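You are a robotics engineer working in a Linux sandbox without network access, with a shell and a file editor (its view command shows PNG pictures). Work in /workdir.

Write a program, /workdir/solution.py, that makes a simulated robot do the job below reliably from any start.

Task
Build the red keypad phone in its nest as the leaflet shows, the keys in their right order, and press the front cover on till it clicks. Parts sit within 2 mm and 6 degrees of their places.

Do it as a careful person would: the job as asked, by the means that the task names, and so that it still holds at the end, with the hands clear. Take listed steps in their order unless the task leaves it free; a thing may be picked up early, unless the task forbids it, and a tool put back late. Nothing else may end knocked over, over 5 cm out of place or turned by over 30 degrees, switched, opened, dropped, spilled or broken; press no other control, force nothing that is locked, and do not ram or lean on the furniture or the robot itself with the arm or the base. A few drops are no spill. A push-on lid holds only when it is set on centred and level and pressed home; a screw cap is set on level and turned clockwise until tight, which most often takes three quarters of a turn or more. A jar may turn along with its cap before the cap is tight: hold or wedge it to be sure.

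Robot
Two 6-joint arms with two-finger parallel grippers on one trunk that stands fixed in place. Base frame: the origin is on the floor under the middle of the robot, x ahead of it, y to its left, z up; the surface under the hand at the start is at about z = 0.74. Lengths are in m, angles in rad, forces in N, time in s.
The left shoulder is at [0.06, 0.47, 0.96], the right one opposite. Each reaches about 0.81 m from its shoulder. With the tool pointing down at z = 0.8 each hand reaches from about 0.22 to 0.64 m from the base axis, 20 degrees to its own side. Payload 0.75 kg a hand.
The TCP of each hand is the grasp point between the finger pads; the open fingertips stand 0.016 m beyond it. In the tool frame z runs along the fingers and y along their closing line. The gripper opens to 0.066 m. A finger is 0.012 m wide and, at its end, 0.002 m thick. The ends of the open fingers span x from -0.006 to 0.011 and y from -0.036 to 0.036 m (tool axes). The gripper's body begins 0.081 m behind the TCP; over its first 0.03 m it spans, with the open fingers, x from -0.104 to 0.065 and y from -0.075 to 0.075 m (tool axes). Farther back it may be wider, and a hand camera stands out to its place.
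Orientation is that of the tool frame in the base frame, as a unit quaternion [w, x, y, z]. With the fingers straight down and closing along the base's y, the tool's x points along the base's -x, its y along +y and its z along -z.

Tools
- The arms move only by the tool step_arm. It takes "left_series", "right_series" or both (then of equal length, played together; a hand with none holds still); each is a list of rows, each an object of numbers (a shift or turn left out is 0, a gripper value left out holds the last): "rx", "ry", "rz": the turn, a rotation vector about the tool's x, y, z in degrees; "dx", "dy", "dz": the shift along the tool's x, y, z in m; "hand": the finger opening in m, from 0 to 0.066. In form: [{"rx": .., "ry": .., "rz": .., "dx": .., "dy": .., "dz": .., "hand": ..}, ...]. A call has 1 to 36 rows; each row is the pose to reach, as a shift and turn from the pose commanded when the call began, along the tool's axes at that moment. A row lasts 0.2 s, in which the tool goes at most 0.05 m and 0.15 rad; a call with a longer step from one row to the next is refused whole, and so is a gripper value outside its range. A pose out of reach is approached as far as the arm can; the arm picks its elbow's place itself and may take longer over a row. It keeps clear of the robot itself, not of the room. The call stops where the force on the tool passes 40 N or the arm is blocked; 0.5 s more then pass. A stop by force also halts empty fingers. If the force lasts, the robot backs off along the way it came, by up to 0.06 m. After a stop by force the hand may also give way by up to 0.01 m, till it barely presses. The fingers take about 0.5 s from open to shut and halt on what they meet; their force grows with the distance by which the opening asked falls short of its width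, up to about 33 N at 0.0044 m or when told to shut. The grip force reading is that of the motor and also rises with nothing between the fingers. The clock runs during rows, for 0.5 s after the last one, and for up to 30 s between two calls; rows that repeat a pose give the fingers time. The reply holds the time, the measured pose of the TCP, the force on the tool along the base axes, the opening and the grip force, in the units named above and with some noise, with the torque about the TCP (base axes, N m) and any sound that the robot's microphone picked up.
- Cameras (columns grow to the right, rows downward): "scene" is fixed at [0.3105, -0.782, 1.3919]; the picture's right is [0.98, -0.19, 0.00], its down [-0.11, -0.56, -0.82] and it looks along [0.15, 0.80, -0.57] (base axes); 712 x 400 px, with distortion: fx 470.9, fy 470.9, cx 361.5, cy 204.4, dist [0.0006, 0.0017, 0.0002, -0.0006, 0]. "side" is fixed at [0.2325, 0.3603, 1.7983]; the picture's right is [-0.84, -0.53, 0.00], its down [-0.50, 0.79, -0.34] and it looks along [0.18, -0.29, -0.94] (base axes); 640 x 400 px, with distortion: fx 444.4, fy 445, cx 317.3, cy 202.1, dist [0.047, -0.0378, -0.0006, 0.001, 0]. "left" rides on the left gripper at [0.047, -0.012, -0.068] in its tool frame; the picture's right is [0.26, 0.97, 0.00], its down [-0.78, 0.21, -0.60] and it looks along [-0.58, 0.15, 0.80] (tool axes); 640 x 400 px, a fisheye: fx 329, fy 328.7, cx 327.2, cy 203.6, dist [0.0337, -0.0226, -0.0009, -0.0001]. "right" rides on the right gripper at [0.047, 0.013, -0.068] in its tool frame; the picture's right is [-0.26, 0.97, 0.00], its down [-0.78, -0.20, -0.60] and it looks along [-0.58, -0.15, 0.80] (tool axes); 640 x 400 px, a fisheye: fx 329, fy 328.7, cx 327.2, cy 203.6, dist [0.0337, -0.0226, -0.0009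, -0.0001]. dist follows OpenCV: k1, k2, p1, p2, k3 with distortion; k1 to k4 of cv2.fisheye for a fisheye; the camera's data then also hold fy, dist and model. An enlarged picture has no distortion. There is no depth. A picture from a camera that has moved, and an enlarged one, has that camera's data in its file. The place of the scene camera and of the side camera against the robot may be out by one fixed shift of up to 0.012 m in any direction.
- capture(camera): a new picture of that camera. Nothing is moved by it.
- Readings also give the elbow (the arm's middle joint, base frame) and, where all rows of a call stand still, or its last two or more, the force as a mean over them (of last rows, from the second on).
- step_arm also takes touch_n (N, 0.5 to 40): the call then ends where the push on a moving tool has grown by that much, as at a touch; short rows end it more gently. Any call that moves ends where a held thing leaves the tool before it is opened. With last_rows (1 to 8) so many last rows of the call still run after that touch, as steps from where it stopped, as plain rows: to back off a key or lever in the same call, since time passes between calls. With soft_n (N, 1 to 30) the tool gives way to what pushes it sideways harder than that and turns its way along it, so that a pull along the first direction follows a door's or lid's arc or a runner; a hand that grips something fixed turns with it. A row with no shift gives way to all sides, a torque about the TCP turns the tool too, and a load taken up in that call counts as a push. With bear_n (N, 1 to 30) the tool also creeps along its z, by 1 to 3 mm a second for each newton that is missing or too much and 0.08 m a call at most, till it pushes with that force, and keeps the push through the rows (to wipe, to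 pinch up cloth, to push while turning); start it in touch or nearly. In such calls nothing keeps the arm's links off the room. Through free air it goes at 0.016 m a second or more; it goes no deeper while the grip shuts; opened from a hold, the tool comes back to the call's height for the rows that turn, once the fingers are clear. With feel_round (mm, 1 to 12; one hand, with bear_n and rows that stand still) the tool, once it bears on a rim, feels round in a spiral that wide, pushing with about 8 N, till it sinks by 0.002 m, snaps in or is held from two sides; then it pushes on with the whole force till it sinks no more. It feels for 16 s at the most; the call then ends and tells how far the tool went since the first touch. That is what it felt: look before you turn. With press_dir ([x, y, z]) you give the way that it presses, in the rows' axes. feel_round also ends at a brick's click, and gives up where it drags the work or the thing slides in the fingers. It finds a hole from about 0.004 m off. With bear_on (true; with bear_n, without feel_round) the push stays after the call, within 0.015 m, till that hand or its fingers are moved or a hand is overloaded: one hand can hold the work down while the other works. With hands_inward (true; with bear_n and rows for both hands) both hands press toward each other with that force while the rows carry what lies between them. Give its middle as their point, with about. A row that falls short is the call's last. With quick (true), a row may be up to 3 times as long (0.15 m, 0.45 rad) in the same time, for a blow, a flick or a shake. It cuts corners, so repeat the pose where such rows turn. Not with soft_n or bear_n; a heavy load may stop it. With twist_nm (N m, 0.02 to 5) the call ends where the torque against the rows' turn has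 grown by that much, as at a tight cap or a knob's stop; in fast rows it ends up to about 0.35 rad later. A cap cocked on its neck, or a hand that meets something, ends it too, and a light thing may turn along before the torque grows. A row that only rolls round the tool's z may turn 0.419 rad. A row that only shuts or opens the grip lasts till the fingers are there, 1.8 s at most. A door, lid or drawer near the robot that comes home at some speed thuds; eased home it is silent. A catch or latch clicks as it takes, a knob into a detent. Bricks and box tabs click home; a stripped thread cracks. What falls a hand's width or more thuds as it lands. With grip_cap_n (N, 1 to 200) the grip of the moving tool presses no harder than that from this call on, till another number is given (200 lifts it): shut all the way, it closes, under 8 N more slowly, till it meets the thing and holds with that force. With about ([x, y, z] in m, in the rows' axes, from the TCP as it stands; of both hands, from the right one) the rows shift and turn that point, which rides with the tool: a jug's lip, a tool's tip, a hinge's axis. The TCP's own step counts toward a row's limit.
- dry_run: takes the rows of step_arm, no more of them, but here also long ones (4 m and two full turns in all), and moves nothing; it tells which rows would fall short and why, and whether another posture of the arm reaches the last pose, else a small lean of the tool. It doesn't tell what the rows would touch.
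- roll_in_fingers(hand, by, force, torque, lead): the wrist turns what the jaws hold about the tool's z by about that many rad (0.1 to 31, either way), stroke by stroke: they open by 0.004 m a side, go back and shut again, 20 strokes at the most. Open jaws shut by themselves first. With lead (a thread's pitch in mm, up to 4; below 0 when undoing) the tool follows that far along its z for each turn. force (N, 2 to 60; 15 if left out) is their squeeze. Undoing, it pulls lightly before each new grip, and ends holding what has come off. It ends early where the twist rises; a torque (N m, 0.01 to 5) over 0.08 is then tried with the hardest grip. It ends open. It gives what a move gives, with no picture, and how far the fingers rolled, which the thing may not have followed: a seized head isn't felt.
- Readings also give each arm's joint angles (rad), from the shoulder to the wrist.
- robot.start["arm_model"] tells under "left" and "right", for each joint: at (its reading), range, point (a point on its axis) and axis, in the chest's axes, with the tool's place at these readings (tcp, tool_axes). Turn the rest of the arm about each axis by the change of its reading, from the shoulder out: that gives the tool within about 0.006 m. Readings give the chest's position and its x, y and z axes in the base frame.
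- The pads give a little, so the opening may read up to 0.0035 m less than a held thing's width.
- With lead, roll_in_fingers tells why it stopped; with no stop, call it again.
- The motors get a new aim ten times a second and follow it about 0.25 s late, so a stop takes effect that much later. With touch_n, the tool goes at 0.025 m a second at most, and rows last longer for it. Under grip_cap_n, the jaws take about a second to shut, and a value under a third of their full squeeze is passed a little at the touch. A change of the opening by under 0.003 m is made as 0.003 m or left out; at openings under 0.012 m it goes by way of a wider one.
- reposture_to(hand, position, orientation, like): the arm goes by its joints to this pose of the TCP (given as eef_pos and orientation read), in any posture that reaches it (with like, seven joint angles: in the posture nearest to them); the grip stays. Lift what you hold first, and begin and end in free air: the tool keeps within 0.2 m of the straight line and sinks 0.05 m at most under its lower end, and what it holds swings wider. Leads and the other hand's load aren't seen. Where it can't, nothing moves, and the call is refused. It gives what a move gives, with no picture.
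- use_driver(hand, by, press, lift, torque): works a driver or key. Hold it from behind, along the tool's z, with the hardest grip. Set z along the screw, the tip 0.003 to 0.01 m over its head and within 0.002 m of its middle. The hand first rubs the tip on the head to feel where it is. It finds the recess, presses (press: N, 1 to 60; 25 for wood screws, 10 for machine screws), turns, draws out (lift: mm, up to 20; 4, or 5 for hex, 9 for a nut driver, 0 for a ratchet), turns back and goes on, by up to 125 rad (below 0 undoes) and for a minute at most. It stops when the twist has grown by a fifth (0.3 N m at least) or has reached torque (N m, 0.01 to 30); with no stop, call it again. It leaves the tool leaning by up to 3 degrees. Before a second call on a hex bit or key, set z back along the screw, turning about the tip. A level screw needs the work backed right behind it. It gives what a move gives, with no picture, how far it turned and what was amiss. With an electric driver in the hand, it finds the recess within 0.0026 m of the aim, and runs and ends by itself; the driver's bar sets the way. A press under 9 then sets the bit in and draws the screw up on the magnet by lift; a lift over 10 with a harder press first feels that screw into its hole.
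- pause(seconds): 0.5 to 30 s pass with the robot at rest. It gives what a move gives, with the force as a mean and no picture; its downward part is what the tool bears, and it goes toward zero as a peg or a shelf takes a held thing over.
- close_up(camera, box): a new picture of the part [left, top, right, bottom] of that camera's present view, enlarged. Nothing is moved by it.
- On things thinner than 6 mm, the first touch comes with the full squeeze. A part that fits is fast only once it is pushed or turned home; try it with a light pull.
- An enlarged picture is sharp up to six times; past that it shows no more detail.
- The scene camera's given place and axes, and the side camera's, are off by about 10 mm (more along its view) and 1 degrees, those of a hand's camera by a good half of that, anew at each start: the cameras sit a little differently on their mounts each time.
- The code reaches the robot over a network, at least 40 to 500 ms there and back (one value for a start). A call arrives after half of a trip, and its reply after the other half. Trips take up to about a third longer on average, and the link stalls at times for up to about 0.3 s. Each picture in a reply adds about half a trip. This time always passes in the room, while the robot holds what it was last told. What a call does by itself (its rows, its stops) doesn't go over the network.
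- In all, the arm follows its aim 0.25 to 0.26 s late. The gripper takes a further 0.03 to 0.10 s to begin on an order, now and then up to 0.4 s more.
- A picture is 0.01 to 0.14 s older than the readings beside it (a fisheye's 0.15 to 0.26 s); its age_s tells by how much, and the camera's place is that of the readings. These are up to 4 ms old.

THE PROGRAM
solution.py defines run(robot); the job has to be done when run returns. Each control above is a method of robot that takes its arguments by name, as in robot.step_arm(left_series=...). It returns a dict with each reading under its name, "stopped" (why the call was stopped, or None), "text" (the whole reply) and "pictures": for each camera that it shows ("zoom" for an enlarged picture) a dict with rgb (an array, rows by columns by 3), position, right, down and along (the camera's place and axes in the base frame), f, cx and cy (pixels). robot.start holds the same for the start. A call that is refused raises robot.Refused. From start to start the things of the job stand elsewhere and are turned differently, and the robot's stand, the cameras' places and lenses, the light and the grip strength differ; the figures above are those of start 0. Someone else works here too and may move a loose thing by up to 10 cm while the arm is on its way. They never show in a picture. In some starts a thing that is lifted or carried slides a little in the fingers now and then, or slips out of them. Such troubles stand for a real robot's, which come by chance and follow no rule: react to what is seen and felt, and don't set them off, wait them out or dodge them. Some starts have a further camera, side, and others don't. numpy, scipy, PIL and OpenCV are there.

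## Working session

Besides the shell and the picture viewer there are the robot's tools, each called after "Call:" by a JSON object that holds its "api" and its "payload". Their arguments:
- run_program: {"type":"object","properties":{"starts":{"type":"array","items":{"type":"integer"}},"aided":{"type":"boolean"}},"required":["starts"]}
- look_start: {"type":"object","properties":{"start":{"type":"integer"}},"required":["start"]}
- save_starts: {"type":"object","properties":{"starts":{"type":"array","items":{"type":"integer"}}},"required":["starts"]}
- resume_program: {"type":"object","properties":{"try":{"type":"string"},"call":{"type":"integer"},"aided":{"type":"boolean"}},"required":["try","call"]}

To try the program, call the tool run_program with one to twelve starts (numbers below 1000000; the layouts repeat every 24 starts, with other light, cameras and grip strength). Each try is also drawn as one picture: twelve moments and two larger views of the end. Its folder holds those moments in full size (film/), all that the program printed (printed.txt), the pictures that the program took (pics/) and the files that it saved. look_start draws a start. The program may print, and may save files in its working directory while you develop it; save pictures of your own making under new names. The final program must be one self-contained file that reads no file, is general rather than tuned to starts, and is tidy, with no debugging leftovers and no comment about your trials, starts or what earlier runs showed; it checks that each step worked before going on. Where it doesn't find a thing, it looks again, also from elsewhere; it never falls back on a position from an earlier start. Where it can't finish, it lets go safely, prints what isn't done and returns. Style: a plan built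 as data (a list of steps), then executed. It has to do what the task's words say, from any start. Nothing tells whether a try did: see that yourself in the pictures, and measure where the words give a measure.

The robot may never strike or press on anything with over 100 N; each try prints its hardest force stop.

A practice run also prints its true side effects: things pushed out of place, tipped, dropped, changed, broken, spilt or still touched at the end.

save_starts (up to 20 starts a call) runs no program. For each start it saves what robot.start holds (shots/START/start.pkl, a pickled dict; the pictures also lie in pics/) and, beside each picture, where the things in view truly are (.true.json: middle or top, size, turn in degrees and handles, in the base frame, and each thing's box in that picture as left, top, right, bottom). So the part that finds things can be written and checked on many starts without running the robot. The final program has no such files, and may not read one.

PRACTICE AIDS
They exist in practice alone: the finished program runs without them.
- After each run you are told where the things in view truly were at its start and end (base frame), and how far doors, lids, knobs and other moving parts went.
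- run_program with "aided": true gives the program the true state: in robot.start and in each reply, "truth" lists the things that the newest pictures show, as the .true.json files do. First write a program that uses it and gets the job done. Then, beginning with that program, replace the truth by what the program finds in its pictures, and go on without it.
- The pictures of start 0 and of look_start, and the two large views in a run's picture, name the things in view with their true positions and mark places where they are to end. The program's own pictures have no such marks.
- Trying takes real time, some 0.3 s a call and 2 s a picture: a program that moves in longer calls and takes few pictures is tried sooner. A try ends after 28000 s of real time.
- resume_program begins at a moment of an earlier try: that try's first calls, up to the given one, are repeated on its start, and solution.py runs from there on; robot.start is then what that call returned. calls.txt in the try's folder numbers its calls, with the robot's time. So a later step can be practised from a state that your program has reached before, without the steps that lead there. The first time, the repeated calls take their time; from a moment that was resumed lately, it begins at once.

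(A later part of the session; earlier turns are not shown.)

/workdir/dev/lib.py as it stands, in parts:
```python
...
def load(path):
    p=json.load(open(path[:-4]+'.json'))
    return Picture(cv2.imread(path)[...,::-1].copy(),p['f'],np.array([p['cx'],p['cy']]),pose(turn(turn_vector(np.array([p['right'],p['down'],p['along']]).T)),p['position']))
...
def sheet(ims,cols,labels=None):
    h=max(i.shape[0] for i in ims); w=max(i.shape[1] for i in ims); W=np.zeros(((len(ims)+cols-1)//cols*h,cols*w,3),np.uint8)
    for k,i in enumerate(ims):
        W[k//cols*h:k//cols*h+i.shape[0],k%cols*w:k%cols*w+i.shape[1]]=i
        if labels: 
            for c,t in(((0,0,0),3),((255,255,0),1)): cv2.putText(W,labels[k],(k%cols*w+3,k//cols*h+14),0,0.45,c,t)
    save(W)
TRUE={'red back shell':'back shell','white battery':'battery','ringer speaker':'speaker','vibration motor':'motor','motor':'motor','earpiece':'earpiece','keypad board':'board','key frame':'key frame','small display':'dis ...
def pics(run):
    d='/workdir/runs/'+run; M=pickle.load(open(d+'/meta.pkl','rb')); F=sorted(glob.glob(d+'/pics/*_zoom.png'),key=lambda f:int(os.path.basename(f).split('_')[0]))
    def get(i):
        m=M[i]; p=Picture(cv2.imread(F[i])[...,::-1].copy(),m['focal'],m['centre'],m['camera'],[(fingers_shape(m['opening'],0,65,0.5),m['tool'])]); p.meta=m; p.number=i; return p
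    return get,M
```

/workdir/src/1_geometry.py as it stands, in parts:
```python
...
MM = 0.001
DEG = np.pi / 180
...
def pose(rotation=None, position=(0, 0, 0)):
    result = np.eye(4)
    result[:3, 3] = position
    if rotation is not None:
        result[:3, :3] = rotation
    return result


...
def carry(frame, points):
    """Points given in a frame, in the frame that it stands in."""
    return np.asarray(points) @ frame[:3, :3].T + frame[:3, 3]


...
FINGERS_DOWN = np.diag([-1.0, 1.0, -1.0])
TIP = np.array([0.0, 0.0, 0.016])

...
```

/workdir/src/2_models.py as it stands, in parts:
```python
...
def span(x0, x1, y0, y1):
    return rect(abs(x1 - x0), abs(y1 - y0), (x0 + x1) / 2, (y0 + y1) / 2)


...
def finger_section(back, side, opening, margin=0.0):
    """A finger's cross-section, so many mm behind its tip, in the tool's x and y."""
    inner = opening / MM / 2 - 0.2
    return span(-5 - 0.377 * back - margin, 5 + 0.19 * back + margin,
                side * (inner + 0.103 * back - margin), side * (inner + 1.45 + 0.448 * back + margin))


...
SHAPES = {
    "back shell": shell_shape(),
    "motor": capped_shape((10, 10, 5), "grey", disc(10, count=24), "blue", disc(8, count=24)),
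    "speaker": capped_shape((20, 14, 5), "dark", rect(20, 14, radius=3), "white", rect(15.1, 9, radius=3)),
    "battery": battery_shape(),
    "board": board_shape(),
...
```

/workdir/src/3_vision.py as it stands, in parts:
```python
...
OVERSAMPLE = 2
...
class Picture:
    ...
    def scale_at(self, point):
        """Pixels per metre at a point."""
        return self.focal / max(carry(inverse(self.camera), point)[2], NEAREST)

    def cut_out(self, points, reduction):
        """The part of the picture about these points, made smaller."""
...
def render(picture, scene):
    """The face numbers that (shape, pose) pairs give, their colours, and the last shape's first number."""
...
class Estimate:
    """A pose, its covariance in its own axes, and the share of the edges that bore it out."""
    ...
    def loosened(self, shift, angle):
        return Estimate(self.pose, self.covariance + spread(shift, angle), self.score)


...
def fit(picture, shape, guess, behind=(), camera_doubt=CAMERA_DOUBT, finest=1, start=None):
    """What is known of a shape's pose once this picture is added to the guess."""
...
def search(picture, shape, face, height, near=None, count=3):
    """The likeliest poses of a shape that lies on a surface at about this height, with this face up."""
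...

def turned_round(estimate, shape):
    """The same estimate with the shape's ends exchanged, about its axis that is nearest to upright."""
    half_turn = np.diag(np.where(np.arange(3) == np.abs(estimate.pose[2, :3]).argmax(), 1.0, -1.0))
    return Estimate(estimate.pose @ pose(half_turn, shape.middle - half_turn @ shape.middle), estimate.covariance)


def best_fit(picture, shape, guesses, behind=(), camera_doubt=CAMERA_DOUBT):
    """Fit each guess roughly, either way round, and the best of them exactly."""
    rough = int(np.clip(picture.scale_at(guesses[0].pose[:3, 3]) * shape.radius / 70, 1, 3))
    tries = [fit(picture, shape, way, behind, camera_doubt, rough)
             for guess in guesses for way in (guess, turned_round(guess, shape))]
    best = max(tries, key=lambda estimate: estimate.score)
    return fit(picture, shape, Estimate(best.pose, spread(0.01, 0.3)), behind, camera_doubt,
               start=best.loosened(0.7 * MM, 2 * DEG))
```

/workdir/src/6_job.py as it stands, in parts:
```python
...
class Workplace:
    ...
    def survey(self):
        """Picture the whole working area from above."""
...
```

View /workdir/dev/v.png

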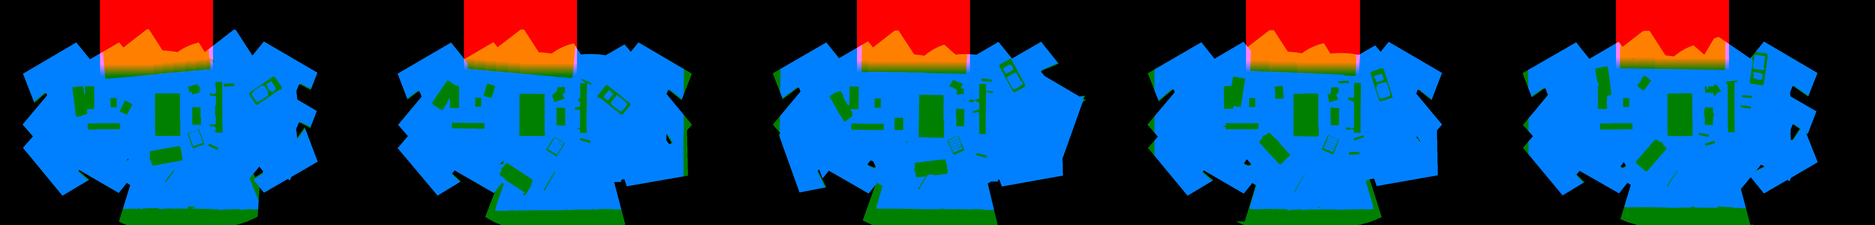

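```bash
cd /workdir; export OMP_NUM_THREADS=1 OPENBLAS_NUM_THREADS=1
python - <<'E'
import re
p='/workdir/src/1_geometry.py'; s=open(p).read()
s=s.replace("TIP = np.array([0.0, 0.0, 0.016])","TIP = np.array([0.0041, 0.0, 0.0148])")
open(p,'w').write(s)
p='/workdir/src/2_models.py'; s=open(p).read()
s=s.replace("""    inner = opening / MM / 2 - 0.2
    return span(-5 - 0.377 * back - margin, 5 + 0.19 * back + margin,""","""    inner, middle = opening / MM / 2 - 0.2, TIP[0] / MM
    return span(middle - 5 - 0.368 * back - margin, middle + 5 + 0.199 * back + margin,""")
open(p,'w').write(s)
E
cd dev; python - <<'E'
import pickle,numpy as np
L=pickle.load(open('layouts.pkl','rb'))
print(type(L), len(L)); k=list(L)[0] if isinstance(L,dict) else 0; print(k); print(L[k])
E
ls ../shots | head -30; cat ../runs/017_start0/calls.txt | head -5; ls ../runs/017_start0 ../runs/017_start0/film
```

```text
<class 'dict'> 24
0
{'shell': {'name': 'red back shell', 'centre': [0.371, 0.086, 0.746], 'size': [0.056, 0.128, 0.012], 'yaw': 10.0, 'tilt': 0, 'foot_top_z': [0.74, 0.752], 'box': [317, 205, 346, 252]}, 'bat': {'name': 'white battery', 'centre': [0.564, 0.243, 0.743], 'size': [0.034, 0.05, 0.006], 'yaw': -117.0, 'tilt': 0, 'foot_top_z': [0.74, 0.745], 'box': [214, 230, 236, 255]}, 'spk': {'name': 'ringer speaker', 'centre': [0.49, 0.282, 0.753], 'size': [0.02, 0.014, 0.005], 'yaw': -90.0, 'tilt': 0, 'foot_top_z': [0.751, 0.756], 'box': [235, 266, 244, 276]}, 'board': {'name': 'keypad board', 'centre': [0.591, 0.426, 0.748], 'size': [0.05, 0.118, 0.003], 'yaw': -82.0, 'tilt': 15, 'foot_top_z': [0.74, 0.756], 'box': [141, 280, 195, 322]}, 'disp': {'name': 'small display', 'centre': [0.632, -0.037, 0.753], 'size': [0.042, 0.034, 0.004], 'yaw': -75.0, 'tilt': 0, 'foot_top_z': [0.751, 0.755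], 'box': [258, 132, 276, 149]}, 'ear': {'name': 'earpiece', 'centre': [0.49, 0.382, 0.753], 'size': [0.014, 0.006, 0.004], 'yaw': -90.0, 'tilt': 0, 'foot_top_z': [0.751, 0.755]}, 'frame': {'name': 'key frame', 'centre': [0.439, -0.035, 0.741], 'size': [0.049, 0.064, 0.003], 'yaw': -70.0, 'tilt': 0, 'foot_top_z': [0.74, 0.743], 'box': [315, 168, 343, 191]}, 'call': {'name': 'call key row', 'centre': [0.611, -0.109, 0.752], 'size': [0.041, 0.009, 0.007], 'yaw': -104.0, 'tilt': 24, 'foot_top_z': [0.74, 0.763], 'box': [282, 117, 295, 131]}, '123': {'name': 'key row one to three', 'centre': [0.407, -0.105, 0.743], 'size': [0.041, 0.009, 0.007], 'yaw': -115.0, 'tilt': 0, 'foot_top_z': [0.74, 0.747], 'box': [346, 159, 361, 170]}, '456': {'name': 'key row four to six', 'centre': [0.652, -0.168, 0.743], 'size': [0.041, 0.009, 0.007], 'yaw': -87.0, 'tilt': 0, 'foot_top_z': [0.74, 0.747], 'box': [283, 96, 294, 109]}, '789': {'name': 'key row seven to nine', 'centre': [0.467, -0.126, 0.754], 'size': [0.041, 0.009, 0.007], 'yaw': -92.0, 'tilt': 0, 'foot_top_z': [0.751, 0.758], 'box': [333, 138, 344, 152]}, 'star': {'name': 'star key row', 'centre': [0.493, -0.11, 0.752], 'size': [0.041, 0.009, 0.007], 'yaw': -86.0, 'tilt': 25, 'foot_top_z': [0.74, 0.764], 'box': [321, 137, 332, 153]}, 'cover': {'name': 'red front cover', 'centre': [0.631, -0.313, 0.744], 'size': [0.056, 0.124, 0.008], 'yaw': -146.0, 'tilt': 0, 'foot_top_z': [0.74, 0.748], 'box': [312, 49, 334, 88]}, 'mot': {'name': 'vibration motor', 'centre': [0.49, 0.332, 0.753], 'size': [0.01, 0.01, 0.005], 'yaw': -90.0, 'tilt': 0, 'foot_top_z': [0.751, 0.756]}}
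0
1
10
11
12
13
14
15
16
17
18
19
2
20
21
22
23
24
25
26
27
28
29
3
30
31
32
33
34
35
1 2.7 s step_arm
2 3.6 s reposture_to
3 9.1 s step_arm
4 9.9 s reposture_to
5 11.2 s step_arm
../runs/017_start0:
cal.pkl
calls.txt
film
film.png
log.txt
map.png
meta.pkl
pics
printed.txt
solution.py
survey.pkl

../runs/017_start0/film:
00_0s.png
01_15s.png
02_31s.png
03_46s.png
04_67s.png
05_82s.png
06_104s.png
07_117s.png
08_143s.png
09_160s.png
10_194s.png
11_215s.png
```

View /workdir/start0/pics/000_side.png

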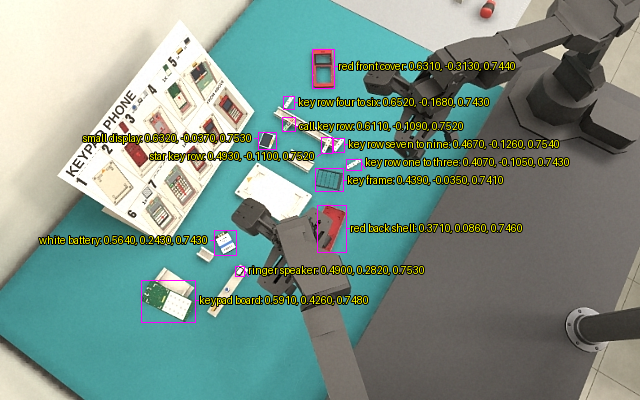

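```bash
cd /workdir; export OMP_NUM_THREADS=1 OPENBLAS_NUM_THREADS=1; python - <<'E'
p='/workdir/src/3_vision.py'; s=open(p).read()
i=s.index("def turned_round")
s=s[:i]+'''def turned_round(estimate, shape):
    """The same estimate with the shape's ends exchanged, about its axis that is nearest to upright."""
    half_turn = np.diag(np.where(np.arange(3) == np.abs(estimate.pose[2, :3]).argmax(), 1.0, -1.0))
    return Estimate(estimate.pose @ pose(half_turn, shape.middle - half_turn @ shape.middle), estimate.covariance)


def likeness(picture, shape, place):
    """How well the colours within a shape's outline go with its rendering, from -1 to 1."""
    reduction = max(int(picture.scale_at(place[:3, 3]) * shape.radius / 90), 1)
    part = picture.cut_out(carry(place, shape.corners), reduction)
    canvas, colours, first = render(part, [(shape, place)])
    drawn = cv2.GaussianBlur(cv2.resize(colours[canvas], tuple(part.size), interpolation=cv2.INTER_AREA), (0, 0), 0.9)
    within = cv2.erode(np.uint8(canvas >= first), np.ones((5, 5), np.uint8))[::OVERSAMPLE, ::OVERSAMPLE] > 0
    if within.sum() < 12:
        return 0.0
    drawn, shown = drawn[within] - drawn[within].mean(axis=0), part.rgb[within] - part.rgb[within].mean(axis=0)
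    return float((drawn * shown).sum() / np.sqrt((drawn ** 2 + 4).sum() * (shown ** 2 + 4).sum()))


def recognise(picture, shapes, guess, behind=()):
    """Which of these shapes of one size lies near the guess, and which way round: its key and its estimate."""
    first = next(iter(shapes.values()))
    rough = int(np.clip(picture.scale_at(guess.pose[:3, 3]) * first.radius / 70, 1, 3))
    best = max((fit(picture, first, way, behind, finest=rough) for way in (guess, turned_round(guess, first))),
               key=lambda estimate: estimate.score)
    for _ in range(2):
        key, way = max(itertools.product(shapes, (best, turned_round(best, first))),
                       key=lambda choice: likeness(picture, shapes[choice[0]], choice[1].pose))
        best = fit(picture, shapes[key], Estimate(way.pose, guess.covariance), behind,
                   start=way.loosened(0.7 * MM, 2 * DEG))
        if best.score < 0.25:
            break
    return key, best
'''
open(p,'w').write(s)
E
cd dev; cat > s1.py <<'E'
from lib import *
L=pickle.load(open('layouts.pkl','rb'))
ROWS=[n for n in SHAPES if 'row' in n]
fams=[[n] for n in SHAPES if n not in ROWS]+[['call row'],ROWS[1:]]
for r in sys.argv[1:]:
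    get,M=pics(r); P=[get(i) for i in pickle.load(open('../runs/%s/survey.pkl'%r,'rb'))]
    T={TRUE[t['name']]:t for t in L[int(r.split('start')[1])%24].values()}
    print(r)
    for fam in fams:
        t0=time.process_time()
        C=[(g,p) for p in P for g in search(p,SHAPES[fam[0]],'top',0.739,count=2+len(fam))]
        t1=time.process_time()
        C.sort(key=lambda c:-c[0].score); out=[]
        for g,p in C[:4+4*len(fam)]:
            k,e=recognise(p,{n:SHAPES[n] for n in fam},g)
            d=np.linalg.norm(carry(e.pose,SHAPES[k].middle)-T[k]['centre'])*1e3
            out.append('%s%s%.2f/%.2f/%.2f'%('+' if d<12 else '-',k[-3:]+':' if len(fam)>1 else '',g.score,e.score,likeness(p,SHAPES[k],e.pose)))
        print(' ',fam[0][:8],'%.1f %.1f'%(t1-t0,time.process_time()-t1),' '.join(out).replace('0.','.'))
E
python s1.py 017_start0 017_start8
```

```text
017_start0
  back she 0.6 1.7 +.95/.60/.59 +.95/.61/.59 +.93/.85/.60 +.92/.45/.26 -.92/.22/.12 -.90/.31/.07 -.79/.24/.12 -.77/.24/.13
  motor 1.8 0.3 -.88/.55/.81 -.88/.55/.82 -.88/.57/.82 -.76/.65/.85 -.76/.63/.84 -.76/.35/.76 -.76/.35/.75 -.76/.36/.75
  speaker 2.4 0.3 +.88/.95/.99 +.87/.96/.99 +.87/.94/.99 +.82/.93/.99 +.82/.94/.99 -.80/.97/.99 -.80/.95/.99 -.80/.97/.99
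  battery 0.4 0.6 +.95/.93/.95 +.94/.94/.95 +.94/.94/.95 +.91/.93/.95 +.90/.93/.95 +.86/.93/.95 +.67/.90/.94 +.64/.90/.94
  board 0.3 1.0 +.83/.73/.98 +.78/.72/.98 -.76/.09/.57 +.75/.65/.96 +.73/.66/.96 -.68/.10/.81 -.61/.08/.67 -.61/.13/.64
  earpiece 1.7 0.2 -.82/.65/.68 -.80/.70/.70 -.80/.67/.69 -.79/.67/.39 -.79/.52/.30 -.79/.51/.40 +.69/.98/.98 +.69/.94/.99
  display 0.4 0.5 +1.02/.98/.99 +1.00/.98/.98 +.99/.97/.99 +.94/.91/.97 +.93/.90/.98 +.89/.91/.98 -.62/.29/.34 -.62/.30/.40
  key fram 0.9 0.9 +1.02/.84/.83 +1.01/.85/.84 +.99/.89/.81 +.96/.89/.80 -.94/.11/.04 -.93/.06/.10 +.91/.92/.90 -.88/.16/.31
  front co 0.7 1.0 +1.00/.55/.82 +.98/.55/.82 +.96/.55/.82 +.78/.77/.95 +.76/.77/.95 -.66/.13/.17 +.66/.52/.94 +.66/.78/.95
  call row 0.6 0.6 +.91/.69/.89 +.90/.70/.88 +.90/.70/.88 -.87/.72/.84 -.87/.72/.85 -.86/.73/.85 -.83/.45/.71 -.82/.48/.71
  row 123 2.8 1.2 +456:.88/.67/.84 +456:.86/.66/.81 -*0#:.83/.29/.29 -*0#:.83/.20/.30 -*0#:.82/.25/.12 -*0#:.81/.21/.33 -*0#:.80/.17/.26 -*0#:.80/.17/.33 -*0#:.80/.09/.42 +456:.80/.74/.89 -*0#:.80/.12/.17 -456:.80/.11/.22 -*0#:.80/.35/.17 -789:.80/.11/.21 -789:.80/.23/.34 -789:.80/.10/.34 -*0#:.80/.32/.19 -*0#:.79/.27/.16 -123:.79/.14/.17 -789:.79/.09/.06
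017_start8
  back she 0.5 1.8 +1.01/.72/.65 +1.01/.72/.65 +.98/.72/.65 -.75/.26/.08 -.74/.25/.09 -.72/.26/.08 -.68/.42/.15 -.67/.43/.15
  motor 1.7 0.2 -.85/.54/.84 -.85/.52/.83 -.85/.50/.82 -.84/.49/.80 -.84/.49/.81 -.84/.47/.81 -.76/.41/.82 -.76/.68/.84
  speaker 2.4 0.3 +.89/.97/.99 +.89/.97/.98 -.89/.97/.99 -.86/.97/.99 +.86/.94/.99 +.86/.96/.99 -.85/.95/.98 -.85/.96/.98
  battery 0.2 0.5 +.98/.97/.94 +.96/.97/.94 +.93/.96/.94 +.85/.98/.95 +.81/.98/.95 +.79/.98/.95
  board 0.2 0.9 +.98/.81/.97 +.96/.80/.97 +.96/.80/.97 +.84/.72/.98 +.82/.73/.98 +.82/.73/.98
  earpiece 1.6 0.2 -.82/.71/.68 -.82/.62/.43 -.82/.73/.55 -.71/.85/.53 -.71/.86/.55 -.71/.63/.83 -.70/.87/.54 +.69/.60/.84
  display 0.5 0.5 +.95/.95/.98 +.94/.96/.98 +.91/.96/.98 +.82/.77/.97 -.79/.76/.97 +.67/.96/.98 -.67/.72/.95 +.66/.98/.99
  key fram 0.9 0.8 +.99/.74/.81 -.94/.05/.18 +.93/.74/.78 +.92/.74/.80 +.87/.49/.37 +.86/.49/.35 +.85/.49/.35 +.85/.73/.90
  front co 0.5 1.0 +.92/.72/.90 +.90/.70/.90 +.89/.71/.90 +.85/.74/.94 +.83/.74/.94 +.81/.73/.95 -.64/.41/.36 -.61/.28/.35
  call row 0.5 0.5 +.96/.86/.94 +.95/.85/.94 +.95/.86/.93 +.84/.88/.95 +.83/.89/.94 +.82/.81/.83 +.82/.79/.81 +.81/.77/.81
  row 123 3.0 1.3 +456:.89/.91/.92 -*0#:.89/.20/.21 -*0#:.88/.19/.22 +456:.88/.90/.92 -*0#:.88/.14/.16 -*0#:.88/.14/.17 -*0#:.87/.17/.18 -*0#:.87/.16/.15 -*0#:.86/.17/.17 -*0#:.85/.17/.21 +*0#:.84/.89/.88 -123:.84/.35/.06 +*0#:.84/.87/.88 -456:.84/.36/.09 -123:.84/.47/-.05 -789:.83/.44/.17 -*0#:.82/.33/.35 +123:.82/.91/.87 -*0#:.82/.27/.39 -*0#:.82/.16/.32
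```

```bash
cd /workdir/dev; export OMP_NUM_THREADS=1 OPENBLAS_NUM_THREADS=1; cat > t.py <<'E'
from lib import *
r='017_start0'; get,M=pics(r); P=[get(i) for i in pickle.load(open('../runs/%s/survey.pkl'%r,'rb'))]
sheet([cv2.resize(p.rgb,(310,310),interpolation=cv2.INTER_AREA) for p in P],6,[str(p.number)+' f%d'%p.focal for p in P])
E
python t.py
```

```text
(no output)
```

View /workdir/dev/v.png

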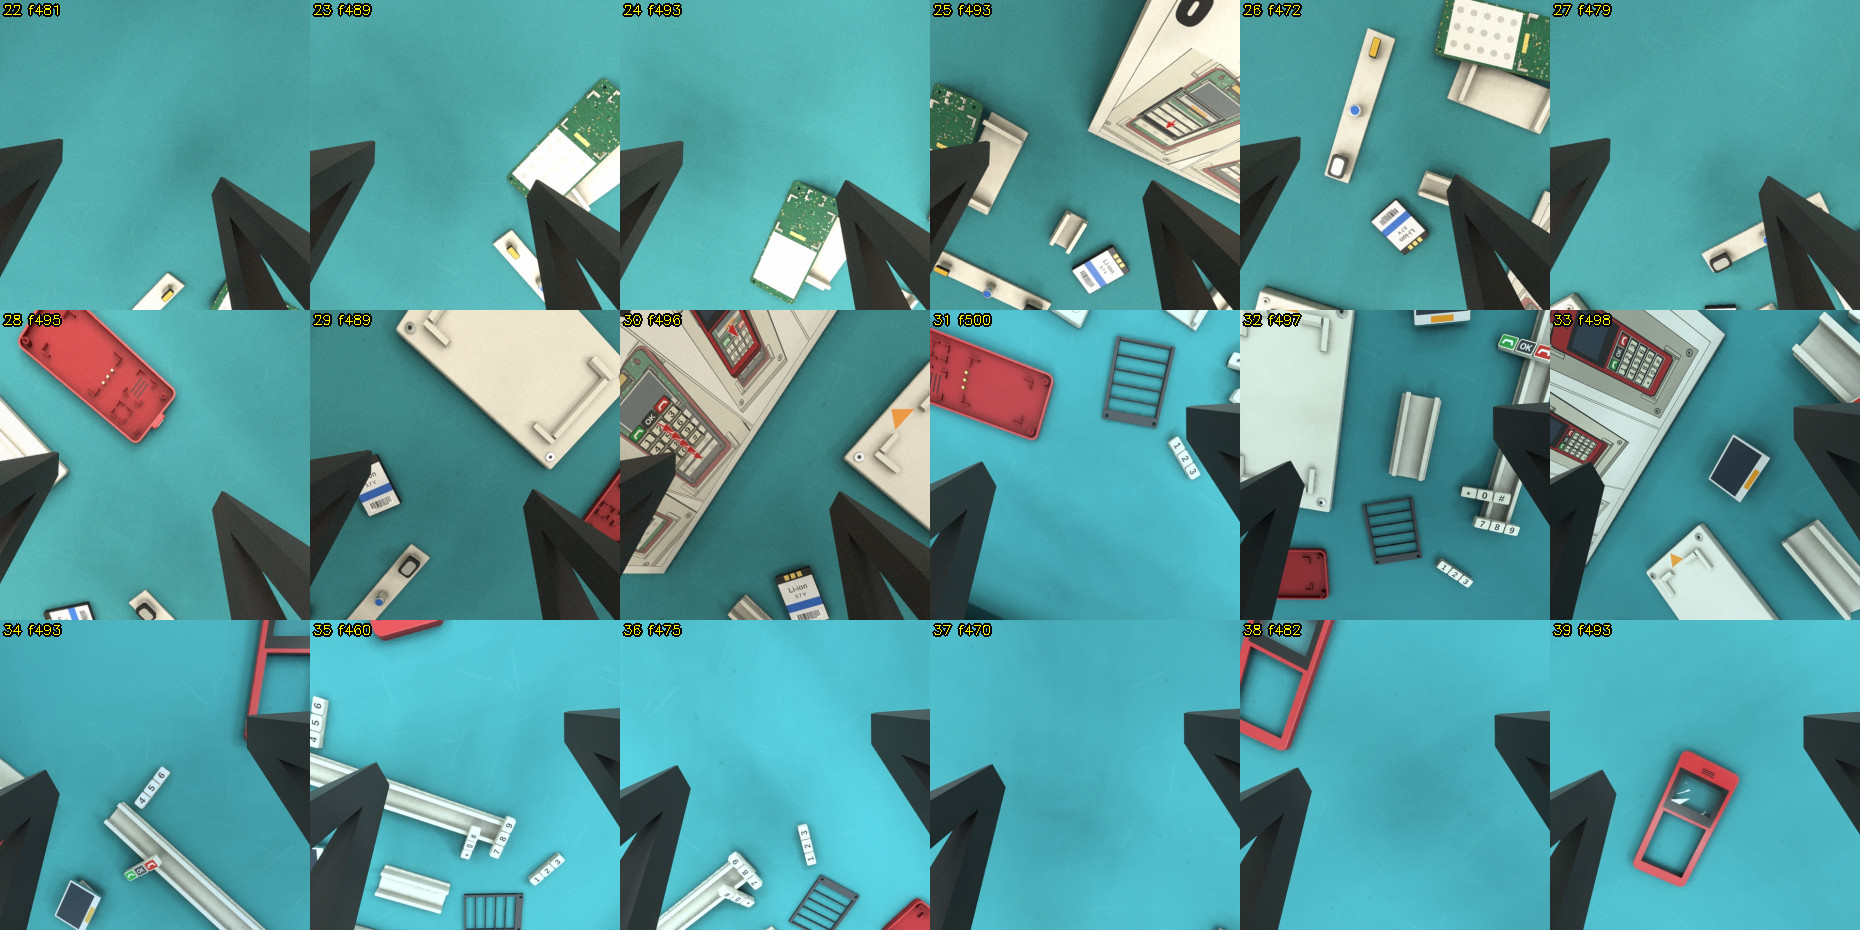

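```bash
cd /workdir; export OMP_NUM_THREADS=1 OPENBLAS_NUM_THREADS=1; cat > dev/t.py <<'E'
from lib import *
import glob
for r in ['009_start1']:
    N=open('../runs/%s/names.txt'%r).read().split('\n'); F=sorted(glob.glob('../runs/%s/pics/*_zoom.png'%r),key=lambda f:int(os.path.basename(f).split('_')[0]))
    print([(i,n) for i,n in enumerate(N) if 'mot' in n or 'ear' in n])
    ims=[cv2.resize(cv2.imread(F[i])[...,::-1],(400,400)) for i,n in enumerate(N) if 'mot' in n or 'ear' in n]
sheet(ims[:8],4)
E
cd dev; python t.py
```

```text
[(12, '52 motor (0, 0, 1) 0.03'), (13, '56 motor (-1, 0, 1) 0.03'), (14, '60 motor (-0.2, 1, 1) 0.03'), (15, '64 earpiece (0, 0, 1) 0.03'), (16, '68 earpiece (-1, 0, 1) 0.03'), (17, '72 earpiece (-0.2, 1, 1) 0.03')]
```

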